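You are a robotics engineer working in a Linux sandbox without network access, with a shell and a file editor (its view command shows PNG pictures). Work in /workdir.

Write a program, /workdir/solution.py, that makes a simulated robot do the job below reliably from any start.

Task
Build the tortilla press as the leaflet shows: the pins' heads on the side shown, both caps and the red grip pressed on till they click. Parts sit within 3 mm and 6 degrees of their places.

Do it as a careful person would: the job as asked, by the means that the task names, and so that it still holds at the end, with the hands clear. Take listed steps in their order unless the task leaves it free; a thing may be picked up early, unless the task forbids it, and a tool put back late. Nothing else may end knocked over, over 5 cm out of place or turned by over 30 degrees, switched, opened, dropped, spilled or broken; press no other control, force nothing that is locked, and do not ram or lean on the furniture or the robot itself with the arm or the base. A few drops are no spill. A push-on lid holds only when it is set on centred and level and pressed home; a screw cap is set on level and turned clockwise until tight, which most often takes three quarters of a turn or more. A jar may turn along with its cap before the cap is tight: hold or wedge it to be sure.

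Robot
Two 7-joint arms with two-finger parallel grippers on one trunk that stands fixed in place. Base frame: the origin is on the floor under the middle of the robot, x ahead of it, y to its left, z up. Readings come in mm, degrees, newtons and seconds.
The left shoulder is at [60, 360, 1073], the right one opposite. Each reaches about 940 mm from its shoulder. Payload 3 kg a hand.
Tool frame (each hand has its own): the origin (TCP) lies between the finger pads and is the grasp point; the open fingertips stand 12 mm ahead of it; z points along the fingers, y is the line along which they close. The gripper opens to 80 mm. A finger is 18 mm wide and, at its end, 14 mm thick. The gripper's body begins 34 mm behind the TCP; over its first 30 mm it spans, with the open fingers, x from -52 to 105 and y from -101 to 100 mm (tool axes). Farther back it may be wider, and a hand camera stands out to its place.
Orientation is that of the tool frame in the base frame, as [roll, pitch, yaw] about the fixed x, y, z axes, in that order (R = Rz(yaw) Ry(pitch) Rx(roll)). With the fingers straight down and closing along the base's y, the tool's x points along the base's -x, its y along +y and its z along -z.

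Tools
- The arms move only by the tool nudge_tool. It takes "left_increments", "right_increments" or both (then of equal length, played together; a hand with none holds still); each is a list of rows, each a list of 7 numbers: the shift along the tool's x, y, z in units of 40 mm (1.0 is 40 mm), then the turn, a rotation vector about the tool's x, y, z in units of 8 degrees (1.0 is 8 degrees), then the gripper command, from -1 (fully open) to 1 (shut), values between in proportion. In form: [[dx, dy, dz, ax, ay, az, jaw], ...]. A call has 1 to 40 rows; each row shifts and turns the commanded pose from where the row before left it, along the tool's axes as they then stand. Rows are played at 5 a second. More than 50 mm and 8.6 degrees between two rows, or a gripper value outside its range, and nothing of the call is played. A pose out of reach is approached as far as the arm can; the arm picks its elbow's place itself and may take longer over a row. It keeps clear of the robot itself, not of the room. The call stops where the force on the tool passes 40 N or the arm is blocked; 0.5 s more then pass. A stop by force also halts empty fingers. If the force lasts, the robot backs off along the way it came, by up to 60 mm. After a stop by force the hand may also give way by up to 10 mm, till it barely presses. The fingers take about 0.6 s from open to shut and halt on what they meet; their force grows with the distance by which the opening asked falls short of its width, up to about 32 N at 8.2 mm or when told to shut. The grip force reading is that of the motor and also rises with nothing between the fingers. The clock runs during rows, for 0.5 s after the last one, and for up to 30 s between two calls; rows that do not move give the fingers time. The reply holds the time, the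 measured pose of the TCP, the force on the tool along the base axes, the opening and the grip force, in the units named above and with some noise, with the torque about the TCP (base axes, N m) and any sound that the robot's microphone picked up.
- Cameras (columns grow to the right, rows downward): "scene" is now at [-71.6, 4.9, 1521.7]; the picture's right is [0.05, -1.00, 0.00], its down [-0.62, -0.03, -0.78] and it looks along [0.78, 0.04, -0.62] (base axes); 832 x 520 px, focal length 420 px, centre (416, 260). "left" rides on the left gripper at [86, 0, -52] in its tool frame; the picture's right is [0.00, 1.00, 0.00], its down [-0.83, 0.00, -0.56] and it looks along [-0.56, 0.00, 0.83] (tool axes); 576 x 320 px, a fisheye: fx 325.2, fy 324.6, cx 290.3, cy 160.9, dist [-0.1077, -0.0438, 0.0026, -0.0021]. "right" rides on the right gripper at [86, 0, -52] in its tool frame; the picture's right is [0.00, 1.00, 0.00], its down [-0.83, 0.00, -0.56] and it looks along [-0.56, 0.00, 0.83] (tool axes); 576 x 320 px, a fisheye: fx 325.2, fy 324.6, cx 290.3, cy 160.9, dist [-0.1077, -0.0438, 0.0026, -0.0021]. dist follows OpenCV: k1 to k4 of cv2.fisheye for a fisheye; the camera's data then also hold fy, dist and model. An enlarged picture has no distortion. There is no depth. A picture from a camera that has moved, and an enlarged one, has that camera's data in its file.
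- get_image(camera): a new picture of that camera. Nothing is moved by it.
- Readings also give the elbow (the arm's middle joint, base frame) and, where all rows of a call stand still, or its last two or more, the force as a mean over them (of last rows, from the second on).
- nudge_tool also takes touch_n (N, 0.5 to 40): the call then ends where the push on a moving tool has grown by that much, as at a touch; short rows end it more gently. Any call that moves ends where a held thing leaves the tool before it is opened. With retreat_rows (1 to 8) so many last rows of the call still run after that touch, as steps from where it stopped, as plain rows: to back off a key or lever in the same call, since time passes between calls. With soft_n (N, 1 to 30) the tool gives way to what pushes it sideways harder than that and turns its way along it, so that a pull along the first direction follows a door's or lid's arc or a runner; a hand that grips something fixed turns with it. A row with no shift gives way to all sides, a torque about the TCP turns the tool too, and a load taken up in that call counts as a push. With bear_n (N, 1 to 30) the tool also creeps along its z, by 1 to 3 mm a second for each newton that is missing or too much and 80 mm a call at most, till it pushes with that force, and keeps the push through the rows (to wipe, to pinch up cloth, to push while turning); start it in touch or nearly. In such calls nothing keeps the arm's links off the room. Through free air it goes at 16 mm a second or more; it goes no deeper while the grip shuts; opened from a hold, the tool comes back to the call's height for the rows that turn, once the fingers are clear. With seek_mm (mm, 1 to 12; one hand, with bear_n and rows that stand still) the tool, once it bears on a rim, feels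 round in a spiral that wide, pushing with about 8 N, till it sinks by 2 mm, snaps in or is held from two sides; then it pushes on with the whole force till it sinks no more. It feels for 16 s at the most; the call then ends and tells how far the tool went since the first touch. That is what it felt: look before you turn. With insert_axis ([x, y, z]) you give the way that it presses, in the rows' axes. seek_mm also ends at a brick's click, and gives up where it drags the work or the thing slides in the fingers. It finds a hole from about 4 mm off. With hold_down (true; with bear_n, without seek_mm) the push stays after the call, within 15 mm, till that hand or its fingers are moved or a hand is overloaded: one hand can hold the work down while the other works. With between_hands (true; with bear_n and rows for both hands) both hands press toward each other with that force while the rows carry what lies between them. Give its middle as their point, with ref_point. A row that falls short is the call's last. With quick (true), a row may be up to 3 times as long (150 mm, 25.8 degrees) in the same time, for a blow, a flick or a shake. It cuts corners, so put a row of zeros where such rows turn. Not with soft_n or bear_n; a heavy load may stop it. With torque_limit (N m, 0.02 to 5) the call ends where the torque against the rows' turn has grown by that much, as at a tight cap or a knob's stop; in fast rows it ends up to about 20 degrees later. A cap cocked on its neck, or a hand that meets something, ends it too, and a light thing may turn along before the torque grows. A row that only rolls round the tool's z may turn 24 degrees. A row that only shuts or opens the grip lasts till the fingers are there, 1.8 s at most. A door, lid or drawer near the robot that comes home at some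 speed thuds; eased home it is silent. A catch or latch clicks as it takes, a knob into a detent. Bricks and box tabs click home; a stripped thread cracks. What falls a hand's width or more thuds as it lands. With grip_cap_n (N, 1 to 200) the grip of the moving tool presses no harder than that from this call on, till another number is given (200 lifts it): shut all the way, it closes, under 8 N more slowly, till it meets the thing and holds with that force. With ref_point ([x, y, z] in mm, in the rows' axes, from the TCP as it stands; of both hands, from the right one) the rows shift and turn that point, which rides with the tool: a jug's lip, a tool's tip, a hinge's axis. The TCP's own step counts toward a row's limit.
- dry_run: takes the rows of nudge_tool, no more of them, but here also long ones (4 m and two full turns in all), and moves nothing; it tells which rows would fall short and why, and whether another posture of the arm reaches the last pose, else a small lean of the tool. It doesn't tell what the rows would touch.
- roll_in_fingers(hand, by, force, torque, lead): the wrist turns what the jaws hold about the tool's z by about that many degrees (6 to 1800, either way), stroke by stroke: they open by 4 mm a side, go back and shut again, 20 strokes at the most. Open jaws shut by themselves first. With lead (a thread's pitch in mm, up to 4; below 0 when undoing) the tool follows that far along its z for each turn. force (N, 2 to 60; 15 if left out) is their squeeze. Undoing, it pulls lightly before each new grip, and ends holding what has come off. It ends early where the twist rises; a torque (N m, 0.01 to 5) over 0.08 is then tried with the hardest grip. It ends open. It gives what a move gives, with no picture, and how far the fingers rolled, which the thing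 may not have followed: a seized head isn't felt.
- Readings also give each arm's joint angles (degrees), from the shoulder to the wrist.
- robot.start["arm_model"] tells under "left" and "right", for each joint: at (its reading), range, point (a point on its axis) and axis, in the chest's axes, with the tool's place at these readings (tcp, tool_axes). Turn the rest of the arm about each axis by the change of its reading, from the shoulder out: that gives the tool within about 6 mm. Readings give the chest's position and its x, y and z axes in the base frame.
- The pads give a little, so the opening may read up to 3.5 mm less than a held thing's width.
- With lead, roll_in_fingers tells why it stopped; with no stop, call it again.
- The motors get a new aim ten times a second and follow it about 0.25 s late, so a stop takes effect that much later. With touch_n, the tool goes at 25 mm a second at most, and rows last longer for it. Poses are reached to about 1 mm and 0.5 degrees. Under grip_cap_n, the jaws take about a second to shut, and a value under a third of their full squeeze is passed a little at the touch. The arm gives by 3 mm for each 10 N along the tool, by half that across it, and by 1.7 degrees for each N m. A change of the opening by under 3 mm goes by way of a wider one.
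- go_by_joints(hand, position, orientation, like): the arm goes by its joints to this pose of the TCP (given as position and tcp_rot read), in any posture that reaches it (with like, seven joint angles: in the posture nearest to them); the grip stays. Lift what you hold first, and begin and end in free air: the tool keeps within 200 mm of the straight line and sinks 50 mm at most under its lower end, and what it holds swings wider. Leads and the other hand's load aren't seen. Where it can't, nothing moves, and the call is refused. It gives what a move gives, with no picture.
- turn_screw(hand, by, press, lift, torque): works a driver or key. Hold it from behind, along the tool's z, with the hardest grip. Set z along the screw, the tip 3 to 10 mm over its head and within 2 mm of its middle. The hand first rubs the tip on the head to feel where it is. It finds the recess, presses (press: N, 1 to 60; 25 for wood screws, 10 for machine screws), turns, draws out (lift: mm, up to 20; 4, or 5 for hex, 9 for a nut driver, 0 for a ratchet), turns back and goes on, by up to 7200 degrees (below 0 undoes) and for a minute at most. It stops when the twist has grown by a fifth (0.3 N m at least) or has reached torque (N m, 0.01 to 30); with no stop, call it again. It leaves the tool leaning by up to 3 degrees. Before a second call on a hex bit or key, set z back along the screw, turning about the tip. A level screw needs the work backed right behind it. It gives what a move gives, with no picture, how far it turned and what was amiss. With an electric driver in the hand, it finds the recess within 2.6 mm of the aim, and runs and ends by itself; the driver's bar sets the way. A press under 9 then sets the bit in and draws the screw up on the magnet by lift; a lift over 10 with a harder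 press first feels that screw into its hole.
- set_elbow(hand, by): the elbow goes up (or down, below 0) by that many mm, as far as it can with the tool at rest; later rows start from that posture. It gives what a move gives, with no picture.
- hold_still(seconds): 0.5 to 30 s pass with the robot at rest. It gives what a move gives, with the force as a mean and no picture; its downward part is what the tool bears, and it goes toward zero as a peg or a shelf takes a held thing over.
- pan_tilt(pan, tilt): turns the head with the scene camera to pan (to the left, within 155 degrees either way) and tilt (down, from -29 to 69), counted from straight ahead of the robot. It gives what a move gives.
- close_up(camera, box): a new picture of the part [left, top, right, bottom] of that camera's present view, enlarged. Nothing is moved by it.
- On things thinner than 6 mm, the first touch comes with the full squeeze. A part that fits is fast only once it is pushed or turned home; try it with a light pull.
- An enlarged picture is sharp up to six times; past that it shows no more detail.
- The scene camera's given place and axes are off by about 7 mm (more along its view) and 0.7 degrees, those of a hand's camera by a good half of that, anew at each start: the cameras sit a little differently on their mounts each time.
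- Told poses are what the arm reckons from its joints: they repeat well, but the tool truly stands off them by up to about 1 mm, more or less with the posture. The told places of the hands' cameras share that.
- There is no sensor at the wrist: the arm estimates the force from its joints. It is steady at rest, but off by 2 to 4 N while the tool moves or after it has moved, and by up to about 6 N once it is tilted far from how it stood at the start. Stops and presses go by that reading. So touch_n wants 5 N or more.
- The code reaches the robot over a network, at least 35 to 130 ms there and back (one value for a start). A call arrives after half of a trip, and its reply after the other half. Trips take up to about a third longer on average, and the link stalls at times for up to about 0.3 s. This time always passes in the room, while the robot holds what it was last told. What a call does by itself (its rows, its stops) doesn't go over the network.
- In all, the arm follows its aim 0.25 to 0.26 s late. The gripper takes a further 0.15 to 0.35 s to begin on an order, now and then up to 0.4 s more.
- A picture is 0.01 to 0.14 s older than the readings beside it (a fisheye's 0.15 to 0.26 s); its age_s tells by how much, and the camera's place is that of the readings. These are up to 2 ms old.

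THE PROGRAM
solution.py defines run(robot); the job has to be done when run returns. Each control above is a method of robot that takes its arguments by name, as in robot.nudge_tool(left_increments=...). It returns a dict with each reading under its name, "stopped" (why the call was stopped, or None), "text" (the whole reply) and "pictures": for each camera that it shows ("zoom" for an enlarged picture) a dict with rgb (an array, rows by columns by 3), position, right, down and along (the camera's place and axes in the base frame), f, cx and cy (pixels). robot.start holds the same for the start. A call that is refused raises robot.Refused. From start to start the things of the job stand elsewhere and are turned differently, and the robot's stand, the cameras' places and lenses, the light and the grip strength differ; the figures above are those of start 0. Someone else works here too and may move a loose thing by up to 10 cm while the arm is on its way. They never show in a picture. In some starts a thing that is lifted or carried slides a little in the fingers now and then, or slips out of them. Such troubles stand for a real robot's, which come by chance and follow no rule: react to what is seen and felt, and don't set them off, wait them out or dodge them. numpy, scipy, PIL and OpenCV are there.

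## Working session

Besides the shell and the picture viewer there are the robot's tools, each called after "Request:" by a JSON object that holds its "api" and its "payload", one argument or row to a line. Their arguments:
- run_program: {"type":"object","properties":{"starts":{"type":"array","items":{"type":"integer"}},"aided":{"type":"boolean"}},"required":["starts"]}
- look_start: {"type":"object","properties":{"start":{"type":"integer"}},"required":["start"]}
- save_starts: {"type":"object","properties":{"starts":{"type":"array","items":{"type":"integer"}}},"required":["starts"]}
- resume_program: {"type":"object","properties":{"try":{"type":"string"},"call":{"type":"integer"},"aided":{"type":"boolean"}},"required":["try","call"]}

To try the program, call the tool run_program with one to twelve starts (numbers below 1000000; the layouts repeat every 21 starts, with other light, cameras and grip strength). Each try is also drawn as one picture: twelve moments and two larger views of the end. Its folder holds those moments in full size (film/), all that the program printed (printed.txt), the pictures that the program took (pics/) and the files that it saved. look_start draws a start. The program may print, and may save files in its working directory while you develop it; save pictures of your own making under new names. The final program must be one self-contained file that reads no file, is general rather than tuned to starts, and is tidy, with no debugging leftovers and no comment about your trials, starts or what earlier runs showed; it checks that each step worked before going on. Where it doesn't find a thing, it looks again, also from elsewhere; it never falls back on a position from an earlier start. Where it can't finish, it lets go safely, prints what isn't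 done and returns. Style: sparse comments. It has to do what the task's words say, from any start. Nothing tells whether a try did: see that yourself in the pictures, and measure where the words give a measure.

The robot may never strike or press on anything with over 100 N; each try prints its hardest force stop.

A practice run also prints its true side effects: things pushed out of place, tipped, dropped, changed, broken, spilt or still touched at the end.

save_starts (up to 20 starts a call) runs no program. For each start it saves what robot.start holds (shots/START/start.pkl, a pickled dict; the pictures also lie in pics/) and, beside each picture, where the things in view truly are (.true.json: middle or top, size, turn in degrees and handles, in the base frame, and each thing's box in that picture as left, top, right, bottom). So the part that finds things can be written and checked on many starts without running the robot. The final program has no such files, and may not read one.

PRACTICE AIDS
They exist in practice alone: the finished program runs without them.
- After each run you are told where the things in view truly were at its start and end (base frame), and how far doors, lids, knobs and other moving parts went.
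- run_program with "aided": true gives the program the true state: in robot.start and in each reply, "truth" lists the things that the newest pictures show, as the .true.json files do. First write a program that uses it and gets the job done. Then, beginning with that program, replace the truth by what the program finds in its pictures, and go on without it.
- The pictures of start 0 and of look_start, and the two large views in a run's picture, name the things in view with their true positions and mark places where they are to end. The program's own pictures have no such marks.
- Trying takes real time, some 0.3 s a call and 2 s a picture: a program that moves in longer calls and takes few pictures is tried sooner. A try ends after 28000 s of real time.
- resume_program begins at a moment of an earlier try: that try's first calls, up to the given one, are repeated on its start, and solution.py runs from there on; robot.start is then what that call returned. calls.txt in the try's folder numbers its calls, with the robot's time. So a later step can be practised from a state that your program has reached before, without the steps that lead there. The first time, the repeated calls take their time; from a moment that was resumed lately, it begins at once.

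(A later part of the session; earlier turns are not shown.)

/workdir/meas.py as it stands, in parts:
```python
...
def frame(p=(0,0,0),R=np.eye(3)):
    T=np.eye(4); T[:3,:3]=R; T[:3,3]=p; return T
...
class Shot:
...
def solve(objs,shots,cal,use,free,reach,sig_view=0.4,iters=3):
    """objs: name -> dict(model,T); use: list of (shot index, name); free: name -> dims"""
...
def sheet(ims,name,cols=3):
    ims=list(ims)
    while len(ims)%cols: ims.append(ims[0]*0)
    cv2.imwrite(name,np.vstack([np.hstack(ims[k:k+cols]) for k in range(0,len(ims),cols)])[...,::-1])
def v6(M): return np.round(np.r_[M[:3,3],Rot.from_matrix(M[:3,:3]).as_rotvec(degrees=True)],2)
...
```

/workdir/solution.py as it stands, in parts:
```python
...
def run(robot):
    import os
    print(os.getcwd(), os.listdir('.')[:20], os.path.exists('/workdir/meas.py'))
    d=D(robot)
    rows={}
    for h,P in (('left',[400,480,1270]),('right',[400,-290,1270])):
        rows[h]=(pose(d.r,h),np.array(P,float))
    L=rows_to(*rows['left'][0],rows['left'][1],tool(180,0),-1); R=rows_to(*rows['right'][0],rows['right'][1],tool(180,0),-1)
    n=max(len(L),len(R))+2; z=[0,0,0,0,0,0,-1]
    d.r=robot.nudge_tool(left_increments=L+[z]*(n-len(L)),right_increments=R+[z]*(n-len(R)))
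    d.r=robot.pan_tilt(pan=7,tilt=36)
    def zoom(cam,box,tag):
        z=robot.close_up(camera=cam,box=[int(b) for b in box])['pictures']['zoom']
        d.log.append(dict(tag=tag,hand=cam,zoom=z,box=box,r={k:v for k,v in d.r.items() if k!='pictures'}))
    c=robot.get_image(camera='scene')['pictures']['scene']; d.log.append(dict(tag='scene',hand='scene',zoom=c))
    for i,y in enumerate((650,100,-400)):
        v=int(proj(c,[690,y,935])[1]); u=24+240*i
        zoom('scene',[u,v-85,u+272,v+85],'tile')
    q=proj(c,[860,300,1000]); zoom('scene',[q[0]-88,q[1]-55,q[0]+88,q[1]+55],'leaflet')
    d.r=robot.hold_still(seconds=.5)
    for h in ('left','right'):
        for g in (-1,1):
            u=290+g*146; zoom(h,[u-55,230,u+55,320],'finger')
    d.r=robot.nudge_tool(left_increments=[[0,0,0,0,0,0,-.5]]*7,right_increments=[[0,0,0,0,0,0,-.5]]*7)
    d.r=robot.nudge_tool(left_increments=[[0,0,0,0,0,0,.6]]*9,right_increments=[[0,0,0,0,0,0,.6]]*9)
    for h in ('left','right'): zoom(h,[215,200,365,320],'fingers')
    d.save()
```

View /workdir/pics/a.png

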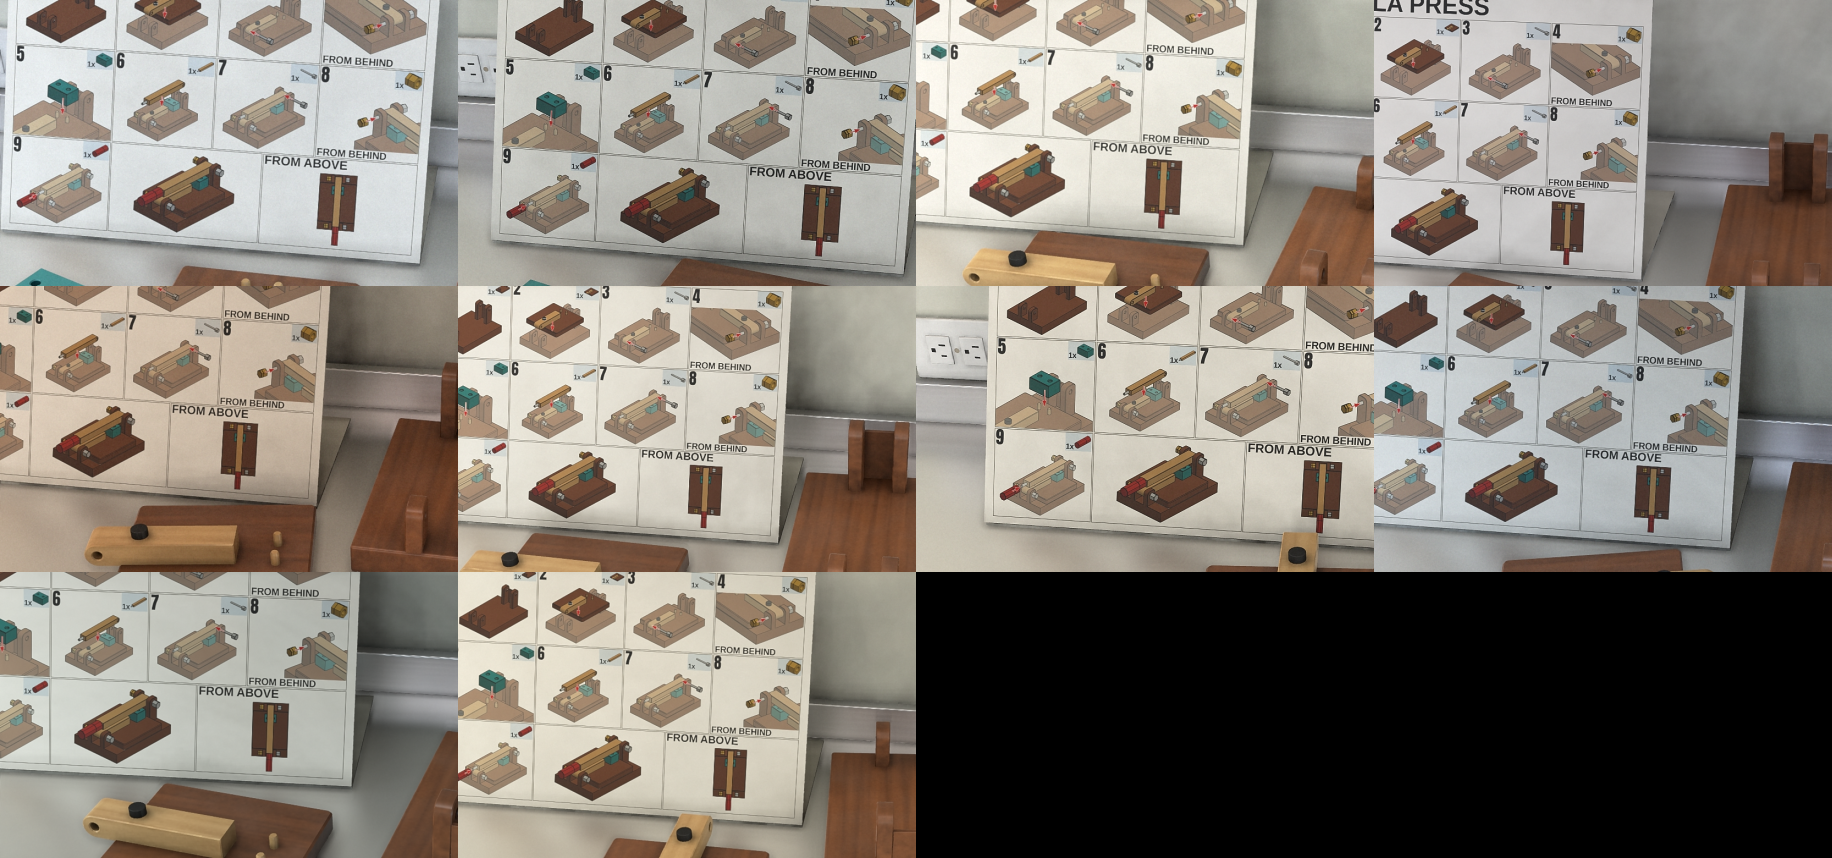

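View /workdir/pics/b.png

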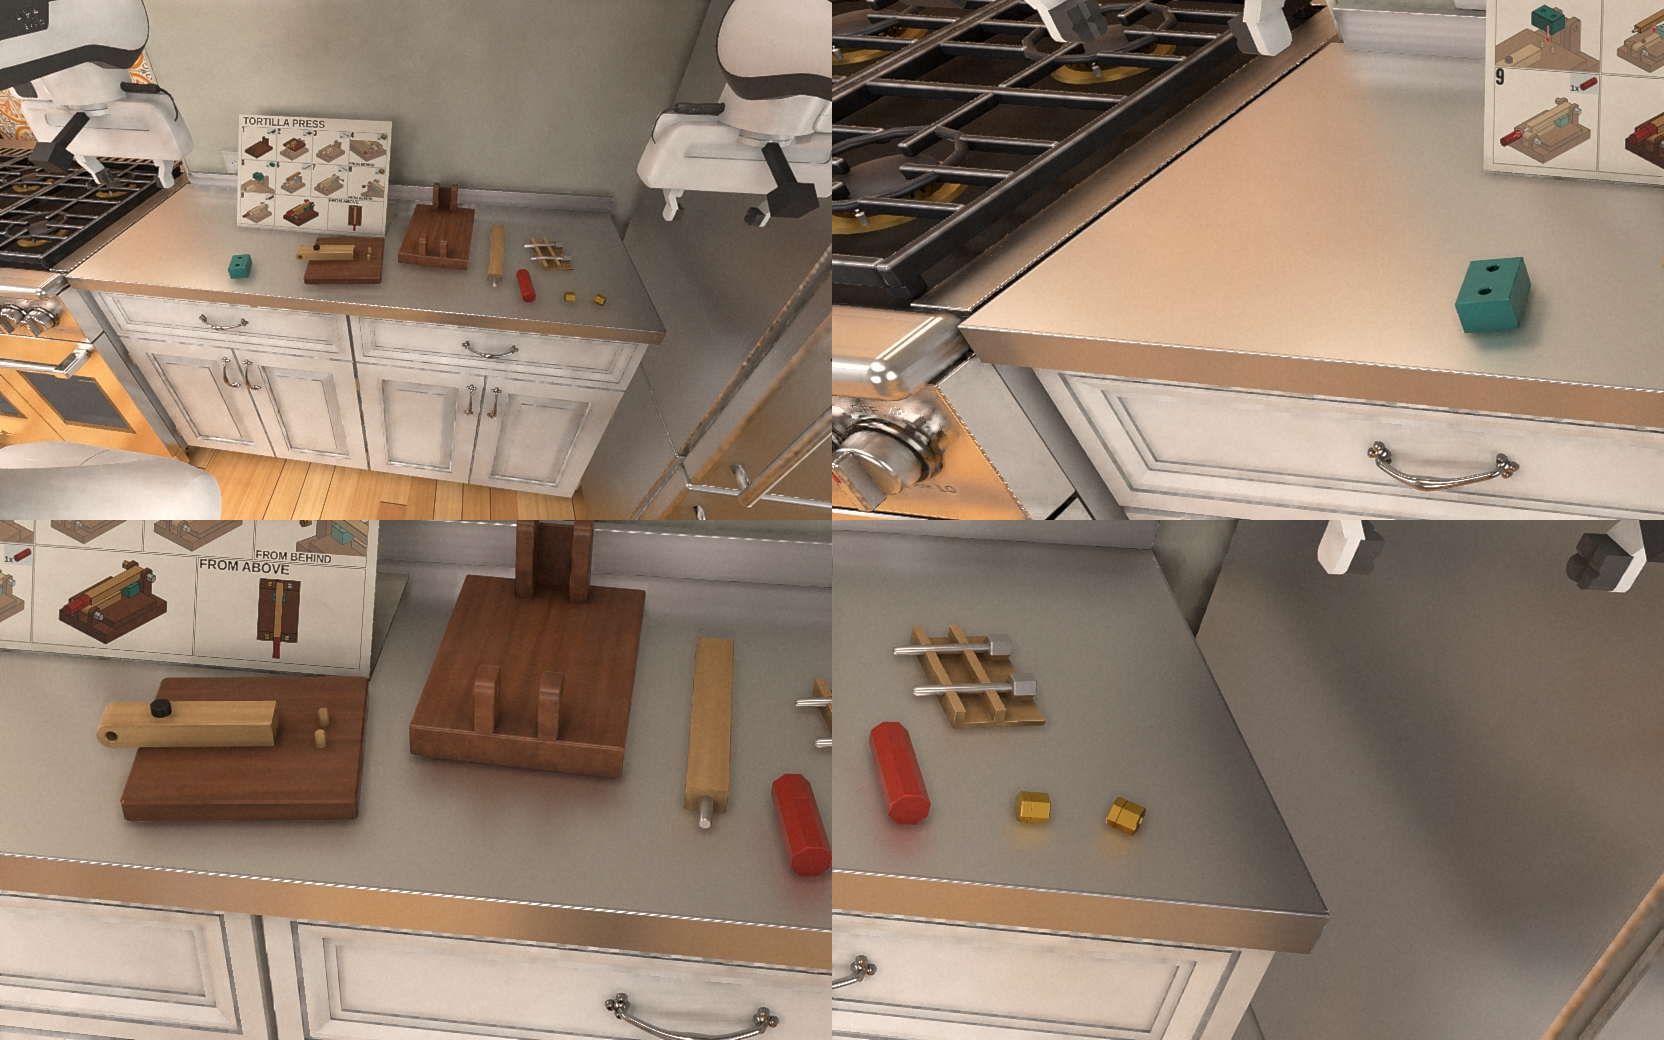

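View /workdir/pics/c.png

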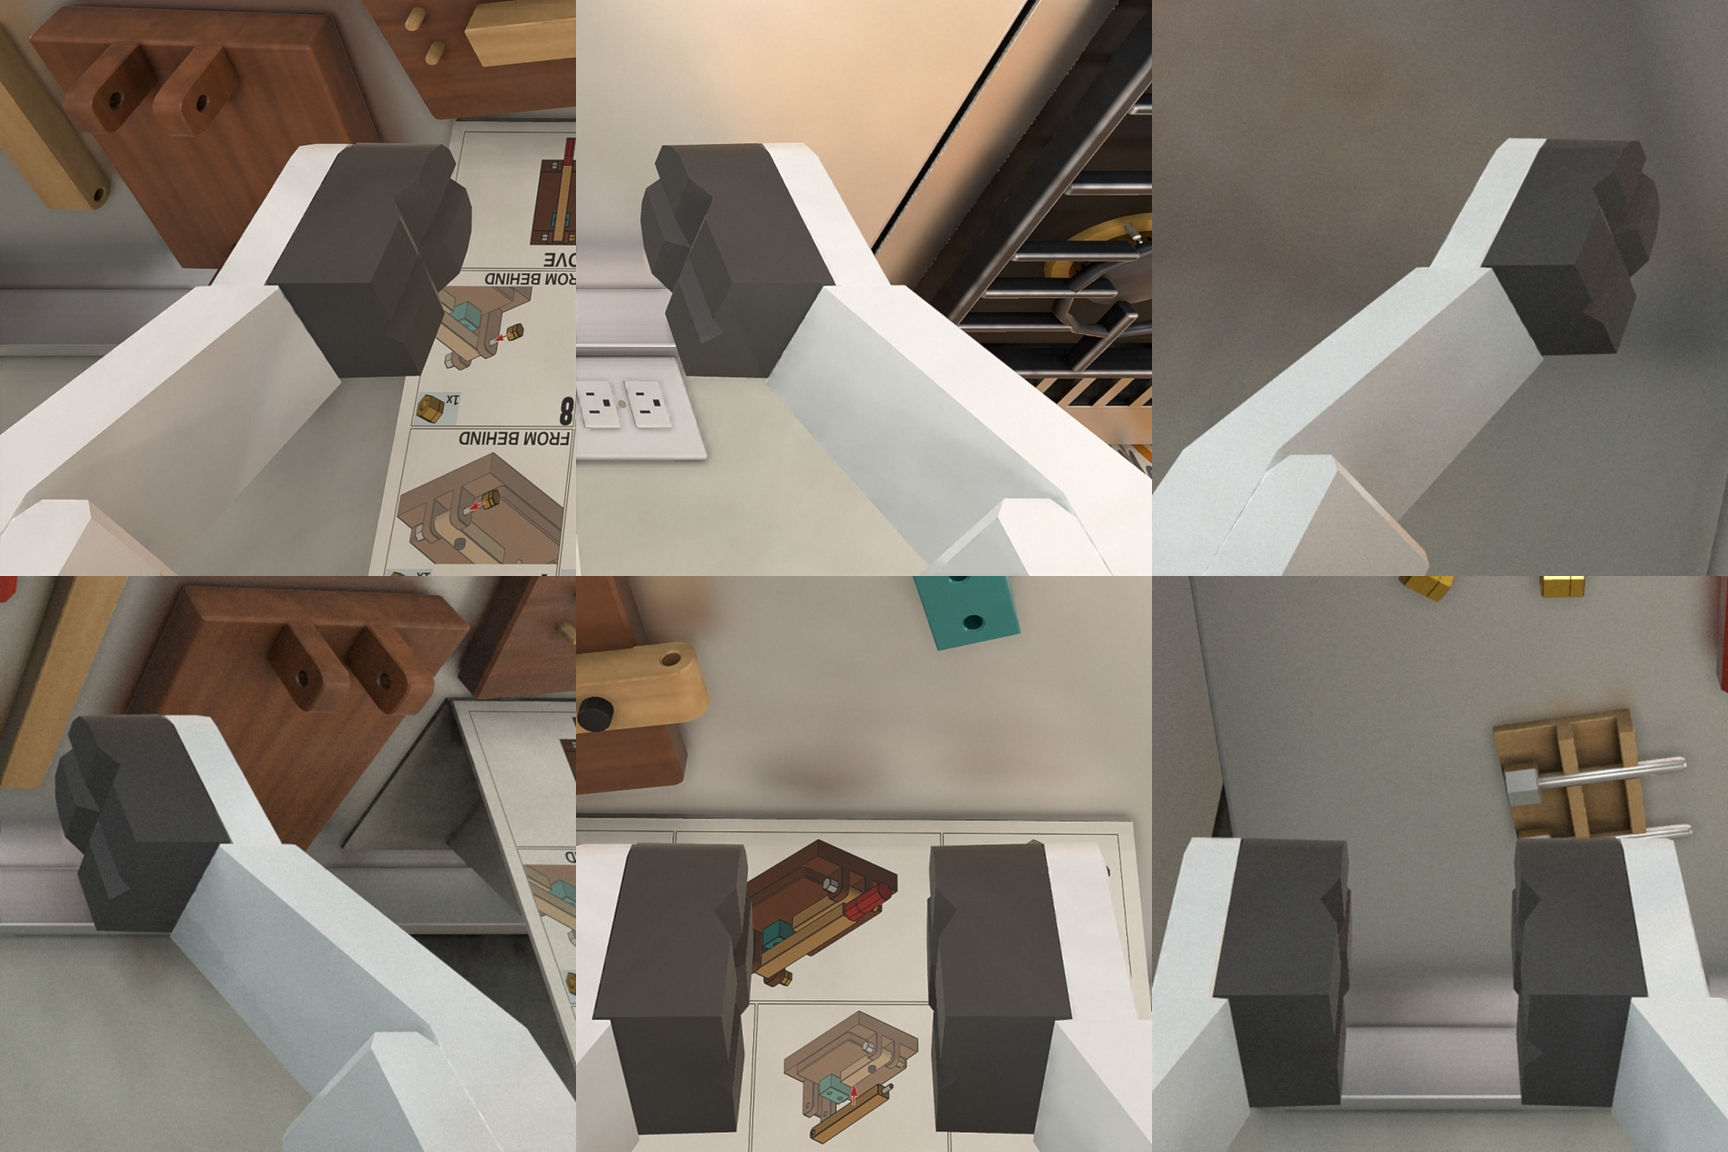

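```bash
cd /workdir; sed -i 's/\[690,y,935\]/[750,y,940]/; s/\[860,300,1000\]/[860,330,1010]/; /import os/d; /os.getcwd/d' solution.py
```

```text
(no output)
```

Request:
{"api": "run_program", "payload": {
  "starts": [10,11,12,13,14,15,16,17,18,19]
}}

```text
start 10: the program ran to its end; ended at 10 s after 16 calls; force stops 0; side effects: none; picture: runs/010_start10/film.png
truly, at the start (base frame, mm): press base middle [760.0, 12.0, 970.0], turned -1.0 degrees; top plate middle [642.0, 262.0, 940.0], turned 11.0 degrees; pressure block middle [595.0, 560.0, 930.0], turned 10.0 degrees; press lever middle [738.0, -133.0, 926.0], turned 179.0 degrees; pivot pin middle [734.0, -286.0, 930.0], turned 52.0 degrees; pivot pin middle [778.0, -320.0, 930.0], turned 52.0 degrees; lever grip middle [586.0, -199.0, 929.0], turned -167.0 degrees; pin cap middle [622.0, -255.0, 924.0], turned -34.0 degrees; pin cap middle [561.0, -321.0, 924.0], turned 13.0 degrees; pin rest middle [748.0, -314.0, 923.0], turned -128.0 degrees; tortilla press leaflet middle [879.0, 360.0, 1048.0], turned -90.0 degrees
truly, at the end (base frame, mm): press base middle [760.0, 12.0, 970.0], turned -1.0 degrees; top plate middle [642.0, 262.0, 940.0], turned 11.0 degrees; pressure block middle [595.0, 560.0, 930.0], turned 10.0 degrees; press lever middle [738.0, -133.0, 926.0], turned 179.0 degrees; pivot pin middle [734.0, -286.0, 930.0], turned 52.0 degrees; pivot pin middle [778.0, -320.0, 930.0], turned 52.0 degrees; lever grip middle [586.0, -199.0, 929.0], turned -167.0 degrees; pin cap middle [622.0, -255.0, 924.0], turned -34.0 degrees; pin cap middle [561.0, -321.0, 924.0], turned 13.0 degrees

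start 11: the program ran to its end; ended at 10 s after 16 calls; force stops 0; side effects: none; picture: runs/010_start11/film.png
truly, at the start (base frame, mm): press base middle [698.0, 74.0, 970.0], turned 170.0 degrees; top plate middle [657.0, 393.0, 940.0], turned 76.0 degrees; pressure block middle [676.0, 585.0, 930.0], turned -136.0 degrees; press lever middle [709.0, -60.0, 926.0], turned 180.0 degrees; pivot pin middle [835.0, -153.0, 930.0], turned 116.0 degrees; pivot pin middle [885.0, -128.0, 930.0], turned 116.0 degrees; lever grip middle [706.0, -154.0, 929.0], turned -153.0 degrees; pin cap middle [754.0, -224.0, 924.0], turned 19.0 degrees; pin cap middle [657.0, -281.0, 924.0], turned 33.0 degrees; pin rest middle [866.0, -153.0, 923.0], turned -64.0 degrees
truly, at the end (base frame, mm): press base middle [698.0, 74.0, 970.0], turned 170.0 degrees; top plate middle [657.0, 393.0, 940.0], turned 76.0 degrees; pressure block middle [676.0, 585.0, 930.0], turned -136.0 degrees; press lever middle [709.0, -60.0, 926.0], turned 180.0 degrees; pivot pin middle [835.0, -153.0, 930.0], turned 116.0 degrees; pivot pin middle [885.0, -128.0, 930.0], turned 116.0 degrees; lever grip middle [706.0, -154.0, 929.0], turned -153.0 degrees; pin cap middle [754.0, -224.0, 924.0], turned 19.0 degrees; pin cap middle [657.0, -281.0, 924.0], turned 33.0 degrees

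start 12: the program ran to its end; ended at 11 s after 16 calls; force stops 0; side effects: none; picture: runs/010_start12/film.png
truly, at the start (base frame, mm): press base middle [756.0, 135.0, 970.0], turned -7.0 degrees; top plate middle [650.0, 454.0, 940.0], turned -98.0 degrees; pressure block middle [614.0, 660.0, 930.0], turned 48.0 degrees; press lever middle [740.0, -16.0, 926.0], turned 172.0 degrees; pivot pin middle [855.0, -113.0, 930.0], turned 80.0 degrees; pivot pin middle [910.0, -123.0, 930.0], turned 80.0 degrees; lever grip middle [645.0, -93.0, 929.0], turned -165.0 degrees; pin cap middle [724.0, -218.0, 924.0], turned 32.0 degrees; pin cap middle [679.0, -285.0, 924.0], turned -20.0 degrees; tortilla press leaflet middle [876.0, 466.0, 1048.0], turned -88.0 degrees; pin rest middle [881.0, -132.0, 923.0], turned -100.0 degrees
truly, at the end (base frame, mm): press base middle [756.0, 135.0, 970.0], turned -7.0 degrees; top plate middle [650.0, 454.0, 940.0], turned -98.0 degrees; pressure block middle [614.0, 660.0, 930.0], turned 48.0 degrees; press lever middle [740.0, -16.0, 926.0], turned 172.0 degrees; pivot pin middle [855.0, -113.0, 930.0], turned 80.0 degrees; pivot pin middle [910.0, -123.0, 930.0], turned 80.0 degrees; lever grip middle [645.0, -93.0, 929.0], turned -165.0 degrees; pin cap middle [724.0, -218.0, 924.0], turned 32.0 degrees; pin cap middle [679.0, -285.0, 924.0], turned -20.0 degrees; fridge door middle [351.0, -719.0, 1262.0], turned to 0.0 degrees (shut 0.0, open 112.0)
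truly, parts that move: fridge door turns from 0 (shut) to 112 (open) degrees: 0 at the start, 0 to 0 on the way, 0 at the end

start 13: the program ran to its end; ended at 12 s after 16 calls; force stops 0; side effects: none; picture: runs/010_start13/film.png
truly, at the start (base frame, mm): press base middle [822.0, -22.0, 970.0], turned -6.0 degrees; top plate middle [765.0, 238.0, 940.0], turned -96.0 degrees; pressure block middle [740.0, 470.0, 930.0], turned -12.0 degrees; press lever middle [798.0, -172.0, 926.0], turned 177.0 degrees; pivot pin middle [783.0, -332.0, 930.0], turned 104.0 degrees; pivot pin middle [837.0, -318.0, 930.0], turned 104.0 degrees; lever grip middle [690.0, -240.0, 929.0], turned -166.0 degrees; pin cap middle [647.0, -299.0, 924.0], turned -22.0 degrees; pin cap middle [691.0, -409.0, 924.0], turned 10.0 degrees; pin rest middle [813.0, -338.0, 923.0], turned -76.0 degrees; tortilla press leaflet middle [979.0, 310.0, 1048.0], turned -90.0 degrees
truly, at the end (base frame, mm): press base middle [822.0, -22.0, 970.0], turned -6.0 degrees; top plate middle [765.0, 238.0, 940.0], turned -96.0 degrees; pressure block middle [740.0, 470.0, 930.0], turned -12.0 degrees; press lever middle [798.0, -172.0, 926.0], turned 177.0 degrees; pivot pin middle [783.0, -332.0, 930.0], turned 104.0 degrees; pivot pin middle [837.0, -318.0, 930.0], turned 104.0 degrees; lever grip middle [690.0, -240.0, 929.0], turned -166.0 degrees; pin cap middle [647.0, -299.0, 924.0], turned -22.0 degrees; pin cap middle [691.0, -409.0, 924.0], turned 10.0 degrees

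start 14: the program ran to its end; ended at 11 s after 16 calls; force stops 0; side effects: none; picture: runs/010_start14/film.png
truly, at the start (base frame, mm): press base middle [775.0, 21.0, 970.0], turned 178.0 degrees; top plate middle [605.0, 257.0, 940.0], turned 99.0 degrees; pressure block middle [669.0, 453.0, 930.0], turned -158.0 degrees; press lever middle [797.0, -135.0, 926.0], turned 179.0 degrees; pivot pin middle [745.0, -284.0, 930.0], turned 52.0 degrees; pivot pin middle [789.0, -318.0, 930.0], turned 52.0 degrees; lever grip middle [572.0, -123.0, 929.0], turned -179.0 degrees; pin cap middle [637.0, -165.0, 924.0], turned 14.0 degrees; pin cap middle [631.0, -339.0, 924.0], turned 37.0 degrees; pin rest middle [758.0, -312.0, 923.0], turned -128.0 degrees
truly, at the end (base frame, mm): press base middle [775.0, 21.0, 970.0], turned 178.0 degrees; top plate middle [605.0, 257.0, 940.0], turned 99.0 degrees; pressure block middle [669.0, 453.0, 930.0], turned -158.0 degrees; press lever middle [797.0, -135.0, 926.0], turned 179.0 degrees; pivot pin middle [745.0, -284.0, 930.0], turned 52.0 degrees; pivot pin middle [789.0, -318.0, 930.0], turned 52.0 degrees; lever grip middle [572.0, -123.0, 929.0], turned -179.0 degrees; pin cap middle [637.0, -165.0, 924.0], turned 14.0 degrees; pin cap middle [631.0, -339.0, 924.0], turned 37.0 degrees

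start 15: the program ran to its end; ended at 12 s after 16 calls; force stops 0; side effects: none; picture: runs/010_start15/film.png
truly, at the start (base frame, mm): press base middle [755.0, 22.0, 970.0], turned 5.0 degrees; top plate middle [644.0, 267.0, 940.0], turned -69.0 degrees; pressure block middle [664.0, 503.0, 930.0], turned -172.0 degrees; press lever middle [759.0, -127.0, 926.0], turned 179.0 degrees; pivot pin middle [720.0, -308.0, 930.0], turned 102.0 degrees; pivot pin middle [774.0, -296.0, 930.0], turned 102.0 degrees; lever grip middle [617.0, -197.0, 929.0], turned 165.0 degrees; pin cap middle [621.0, -260.0, 924.0], turned -35.0 degrees; pin cap middle [573.0, -279.0, 924.0], turned -6.0 degrees; pin rest middle [750.0, -315.0, 923.0], turned -78.0 degrees; tortilla press leaflet middle [885.0, 365.0, 1048.0], turned -89.0 degrees
truly, at the end (base frame, mm): press base middle [755.0, 22.0, 970.0], turned 5.0 degrees; top plate middle [644.0, 267.0, 940.0], turned -69.0 degrees; pressure block middle [664.0, 503.0, 930.0], turned -172.0 degrees; press lever middle [759.0, -127.0, 926.0], turned 179.0 degrees; pivot pin middle [720.0, -308.0, 930.0], turned 102.0 degrees; pivot pin middle [774.0, -296.0, 930.0], turned 102.0 degrees; lever grip middle [617.0, -197.0, 929.0], turned 165.0 degrees; pin cap middle [621.0, -260.0, 924.0], turned -35.0 degrees; pin cap middle [573.0, -279.0, 924.0], turned -6.0 degrees

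start 16: the program ran to its end; ended at 12 s after 16 calls; force stops 0; side effects: none; picture: runs/010_start16/film.png
truly, at the start (base frame, mm): press base middle [841.0, -30.0, 970.0], turned 2.0 degrees; top plate middle [616.0, 301.0, 940.0], turned -50.0 degrees; pressure block middle [554.0, 101.0, 930.0], turned -108.0 degrees; press lever middle [769.0, -169.0, 926.0], turned 178.0 degrees; pivot pin middle [790.0, -333.0, 930.0], turned 92.0 degrees; pivot pin middle [846.0, -331.0, 930.0], turned 92.0 degrees; lever grip middle [708.0, -234.0, 929.0], turned -167.0 degrees; pin cap middle [585.0, -290.0, 924.0], turned -28.0 degrees; pin cap middle [635.0, -345.0, 924.0], turned 16.0 degrees
truly, at the end (base frame, mm): press base middle [841.0, -30.0, 970.0], turned 2.0 degrees; top plate middle [616.0, 301.0, 940.0], turned -50.0 degrees; pressure block middle [554.0, 101.0, 930.0], turned -108.0 degrees; press lever middle [769.0, -169.0, 926.0], turned 178.0 degrees; pivot pin middle [790.0, -333.0, 930.0], turned 92.0 degrees; pivot pin middle [846.0, -331.0, 930.0], turned 92.0 degrees; lever grip middle [708.0, -234.0, 929.0], turned -167.0 degrees; pin cap middle [585.0, -290.0, 924.0], turned -28.0 degrees; pin cap middle [635.0, -345.0, 924.0], turned 16.0 degrees

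start 17: the program ran to its end; ended at 10 s after 16 calls; force stops 0; side effects: none; picture: runs/010_start17/film.png
truly, at the start (base frame, mm): press base middle [811.0, 135.0, 970.0], turned -2.0 degrees; top plate middle [616.0, 406.0, 940.0], turned -79.0 degrees; pressure block middle [708.0, 676.0, 930.0], turned -100.0 degrees; press lever middle [775.0, -26.0, 926.0], turned 176.0 degrees; pivot pin middle [803.0, -201.0, 930.0], turned 94.0 degrees; pivot pin middle [859.0, -197.0, 930.0], turned 94.0 degrees; lever grip middle [738.0, -112.0, 929.0], turned 166.0 degrees; pin cap middle [589.0, -54.0, 924.0], turned -25.0 degrees; pin cap middle [606.0, -107.0, 924.0], turned 18.0 degrees; pin rest middle [832.0, -212.0, 923.0], turned -86.0 degrees
truly, at the end (base frame, mm): press base middle [811.0, 135.0, 970.0], turned -2.0 degrees; top plate middle [616.0, 406.0, 940.0], turned -79.0 degrees; pressure block middle [708.0, 676.0, 930.0], turned -100.0 degrees; press lever middle [775.0, -26.0, 926.0], turned 176.0 degrees; pivot pin middle [803.0, -201.0, 930.0], turned 94.0 degrees; pivot pin middle [859.0, -197.0, 930.0], turned 94.0 degrees; lever grip middle [738.0, -112.0, 929.0], turned 166.0 degrees; pin cap middle [589.0, -54.0, 924.0], turned -25.0 degrees; pin cap middle [606.0, -107.0, 924.0], turned 18.0 degrees; fridge door middle [351.0, -719.0, 1262.0], turned to 0.0 degrees (shut 0.0, open 112.0)
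truly, parts that move: fridge door turns from 0 (shut) to 112 (open) degrees: 0 at the start, 0 to 0 on the way, 0 at the end

start 18: the program ran to its end; ended at 11 s after 16 calls; force stops 0; side effects: none; picture: runs/010_start18/film.png
truly, at the start (base frame, mm): press base middle [808.0, -21.0, 970.0], turned -6.0 degrees; top plate middle [650.0, 270.0, 940.0], turned 169.0 degrees; pressure block middle [704.0, 480.0, 930.0], turned -26.0 degrees; press lever middle [728.0, -166.0, 926.0], turned 177.0 degrees; pivot pin middle [719.0, -369.0, 930.0], turned 127.0 degrees; pivot pin middle [763.0, -335.0, 930.0], turned 127.0 degrees; lever grip middle [595.0, -254.0, 929.0], turned -178.0 degrees; pin cap middle [611.0, -298.0, 924.0], turned -18.0 degrees; pin cap middle [629.0, -417.0, 924.0], turned -10.0 degrees; tortilla press leaflet middle [879.0, 310.0, 1048.0], turned -90.0 degrees; pin rest middle [749.0, -363.0, 923.0], turned -53.0 degrees
truly, at the end (base frame, mm): press base middle [808.0, -21.0, 970.0], turned -6.0 degrees; top plate middle [650.0, 270.0, 940.0], turned 169.0 degrees; pressure block middle [704.0, 480.0, 930.0], turned -26.0 degrees; press lever middle [728.0, -166.0, 926.0], turned 177.0 degrees; pivot pin middle [719.0, -369.0, 930.0], turned 127.0 degrees; pivot pin middle [763.0, -335.0, 930.0], turned 127.0 degrees; lever grip middle [595.0, -254.0, 929.0], turned -178.0 degrees; pin cap middle [611.0, -298.0, 924.0], turned -18.0 degrees; pin cap middle [629.0, -417.0, 924.0], turned -10.0 degrees

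start 19: the program ran to its end; ended at 11 s after 16 calls; force stops 0; side effects: none; picture: runs/010_start19/film.png
truly, at the start (base frame, mm): press base middle [768.0, 24.0, 970.0], turned 3.0 degrees; top plate middle [643.0, 291.0, 940.0], turned -89.0 degrees; pressure block middle [641.0, 530.0, 930.0], turned -176.0 degrees; press lever middle [714.0, -117.0, 926.0], turned 175.0 degrees; pivot pin middle [830.0, -298.0, 930.0], turned 98.0 degrees; pivot pin middle [885.0, -290.0, 930.0], turned 98.0 degrees; lever grip middle [707.0, -221.0, 929.0], turned 155.0 degrees; pin cap middle [542.0, -250.0, 924.0], turned 34.0 degrees; pin cap middle [619.0, -281.0, 924.0], turned -12.0 degrees; pin rest middle [860.0, -308.0, 923.0], turned -82.0 degrees
truly, at the end (base frame, mm): press base middle [768.0, 24.0, 970.0], turned 3.0 degrees; top plate middle [643.0, 291.0, 940.0], turned -89.0 degrees; pressure block middle [641.0, 530.0, 930.0], turned -176.0 degrees; press lever middle [714.0, -117.0, 926.0], turned 175.0 degrees; pivot pin middle [830.0, -298.0, 930.0], turned 98.0 degrees; pivot pin middle [885.0, -290.0, 930.0], turned 98.0 degrees; lever grip middle [707.0, -221.0, 929.0], turned 155.0 degrees; pin cap middle [542.0, -250.0, 924.0], turned 34.0 degrees; pin cap middle [619.0, -281.0, 924.0], turned -12.0 degrees
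```

```bash
cd /workdir; python3 - <<'E'
import pickle,cv2,numpy as np
from meas import sheet
ims=[]
for s in range(10,20):
    L=pickle.load(open(f'runs/010_start{s}/log.pkl','rb'))
    ims.append(cv2.resize(L[4]['zoom']['rgb'],None,fx=.5,fy=.5,interpolation=cv2.INTER_AREA))
sheet(ims,'pics/a.png',4)
E
```

```text
(no output)
```

View /workdir/pics/a.png

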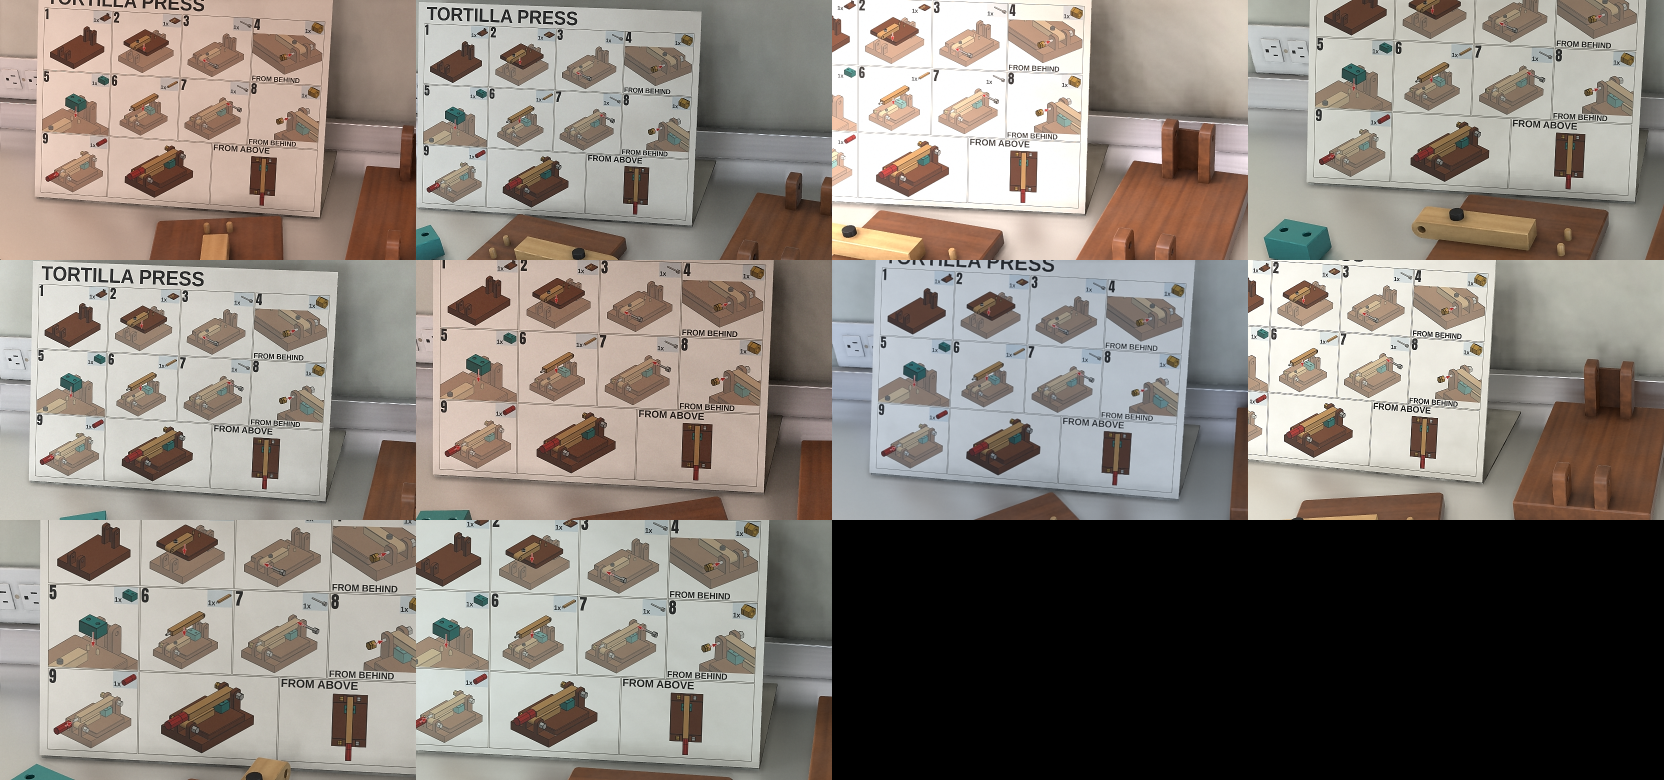

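```bash
cd /workdir; cat > t1.py <<'E'
from meas import *
NOM=frame([86.1,0,-51.6],np.array([[0,1,0],[-.827,0,-.5622],[-.5622,0,.827]]).T)
L=pickle.load(open('runs/006_start0/log.pkl','rb'))+pickle.load(open('runs/005_start0/log.pkl','rb'))
use=[(6,'block'),(7,'block'),(8,'block'),(20,'grip'),(21,'grip'),(22,'grip'),(26,'cap'),(27,'cap'),(38,'cap'),(39,'cap')]
use+=[(i,'plate') for i in range(6)]+[(i,'base') for i in (9,10,11,12,13,14,15,34,35)]+[(i,'lever') for i in (16,17,18,19)]+[(i,'pin') for i in (23,24,25,36,37)]
for mode in (0,1):
    objs,cal=pickle.load(open('m3.pkl','rb')); shots=[]
    for l in L:
        s=Shot(l['zoom'],l['hand']); s.img=cv2.GaussianBlur(s.rgb.astype(np.float32)/100,(0,0),0.9); s.dT=np.eye(4); s.T0=s.T
        if mode: s.T=frame(*l['pose'])@NOM
        shots.append(s)
    st=solve(objs,shots,cal,use,{},[2,1.5,1,.7,.5,.3,.2],sig_view=.6)
    D=np.array([v6(shots[i].dT) for i,_ in use]); print(mode,np.round(np.mean(st),2),np.round(D.std(0),3),{k:v6(c) for k,c in cal.items()})
for k,o in objs.items(): print(k,{a:round(float(b),2) for a,b in o['m'].p.items()})
for i in range(0,40,3): print(L[i]['hand'],v6(np.linalg.inv(frame(*L[i]['pose']))@shots[i].T0@np.linalg.inv(NOM)))
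E
python3 t1.py
```

```text
0 0.85 [0.147 0.195 0.256 0.015 0.011 0.013] {'left': array([-1.42,  2.51, -5.29, -0.22, -0.02,  0.22]), 'right': array([ 3.1 ,  2.98, -0.67,  0.03,  0.2 , -0.02])}
1 0.84 [0.242 0.26  0.333 0.025 0.02  0.026] {'left': array([-1.11,  2.22, -5.33, -0.24,  0.01,  0.15]), 'right': array([ 3.18,  2.43, -0.41,  0.03,  0.25, -0.07])}
base {'rc': 2.34, 'h': 32.64, 'c': 1.85, 'lg': 17.06, 'lo': 33.14, 'lx0': -126.22, 'lx1': -92.18, 'lz': 78.72, 'lr': 10.03, 'lhx': -109.27, 'lhz': 62.63, 'tg': 17.0, 'to': 33.12, 'tx0': 88.17, 'tx1': 122.21, 'tz': 110.0, 'tr': 9.91, 'thx': 105.18, 'thz': 93.96, 'lc': 0.97, 'd': 9.16, 'hc': 1.02, 'wx0': 117.99, 'wx1': 121.9, 'wz': 93.9}
plate {'x0': -72.79, 'rc': 5.9, 'h': 20.31, 'c': 2.03, 'az': 41.47, 'ax': 35.17, 'nose': -103.32, 'aw': 16.08, 'ac': 0.02, 'd': 9.13, 'hc': 1.02, 'hx': -91.28, 'hz': 30.38, 'bd': 15.84, 'bx': -53.28, 'bz': 50.0, 'bc': 0.24, 'dd': 8.03, 'dx': 71.74, 'dy': 15.03, 'dz': 32.13, 'dc': 0.12}
block {'x': 20.0, 'y': 28.0, 'h': 30.0, 'c': 1.03, 'd': 8.93, 'hc': 1.02, 'dy': 14.99}
lever {'h': 22.0, 'x0': -98.98, 'w': 16.0, 'c': 0.95, 'd': 9.12, 'hc': 0.97, 'hx': 115.97, 'sd': 9.72, 'sz': 10.92, 'tip': -127.0, 'sc': 0.89}
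grip {'f': 28.0, 'l': 42.5, 'c': 0.82, 'd': 10.9, 'hc': 0.79}
cap {'f': 19.0, 'l': 10.0, 'c': 0.8, 'd': 8.81, 'hc': 0.82}
pin {'f': 19.06, 'z': 14.65, 'hx': -30.37, 'c': 1.05, 'd': 8.01, 'tip': 47.72, 'tc': 1.14}
left [-0.42  0.61 -0.02 -0.07 -0.06 -0.14]
left [ 0.26  0.5  -0.06  0.02 -0.03 -0.14]
left [ 0.18  0.28 -0.05  0.07 -0.14 -0.11]
left [ 0.35  0.21  0.36 -0.04 -0.09 -0.15]
right [ 0.25  0.31  0.63 -0.04  0.01 -0.14]
right [ 0.22  0.32  0.41 -0.02  0.01 -0.11]
right [-0.39  0.07  1.03 -0.06  0.06 -0.09]
right [ 0.25  1.    0.75 -0.05 -0.01 -0.17]
right [ 0.1   0.32  1.02 -0.09 -0.01 -0.18]
right [-0.37  0.54  0.27  0.06 -0.11 -0.05]
right [-0.21  0.45  0.51  0.08 -0.03 -0.07]
right [-0.63 -0.44  0.31  0.09  0.08  0.16]
right [-0.03  1.11  0.28  0.04 -0.01 -0.21]
right [ 0.34 -0.77  0.38 -0.03  0.08 -0.04]
```

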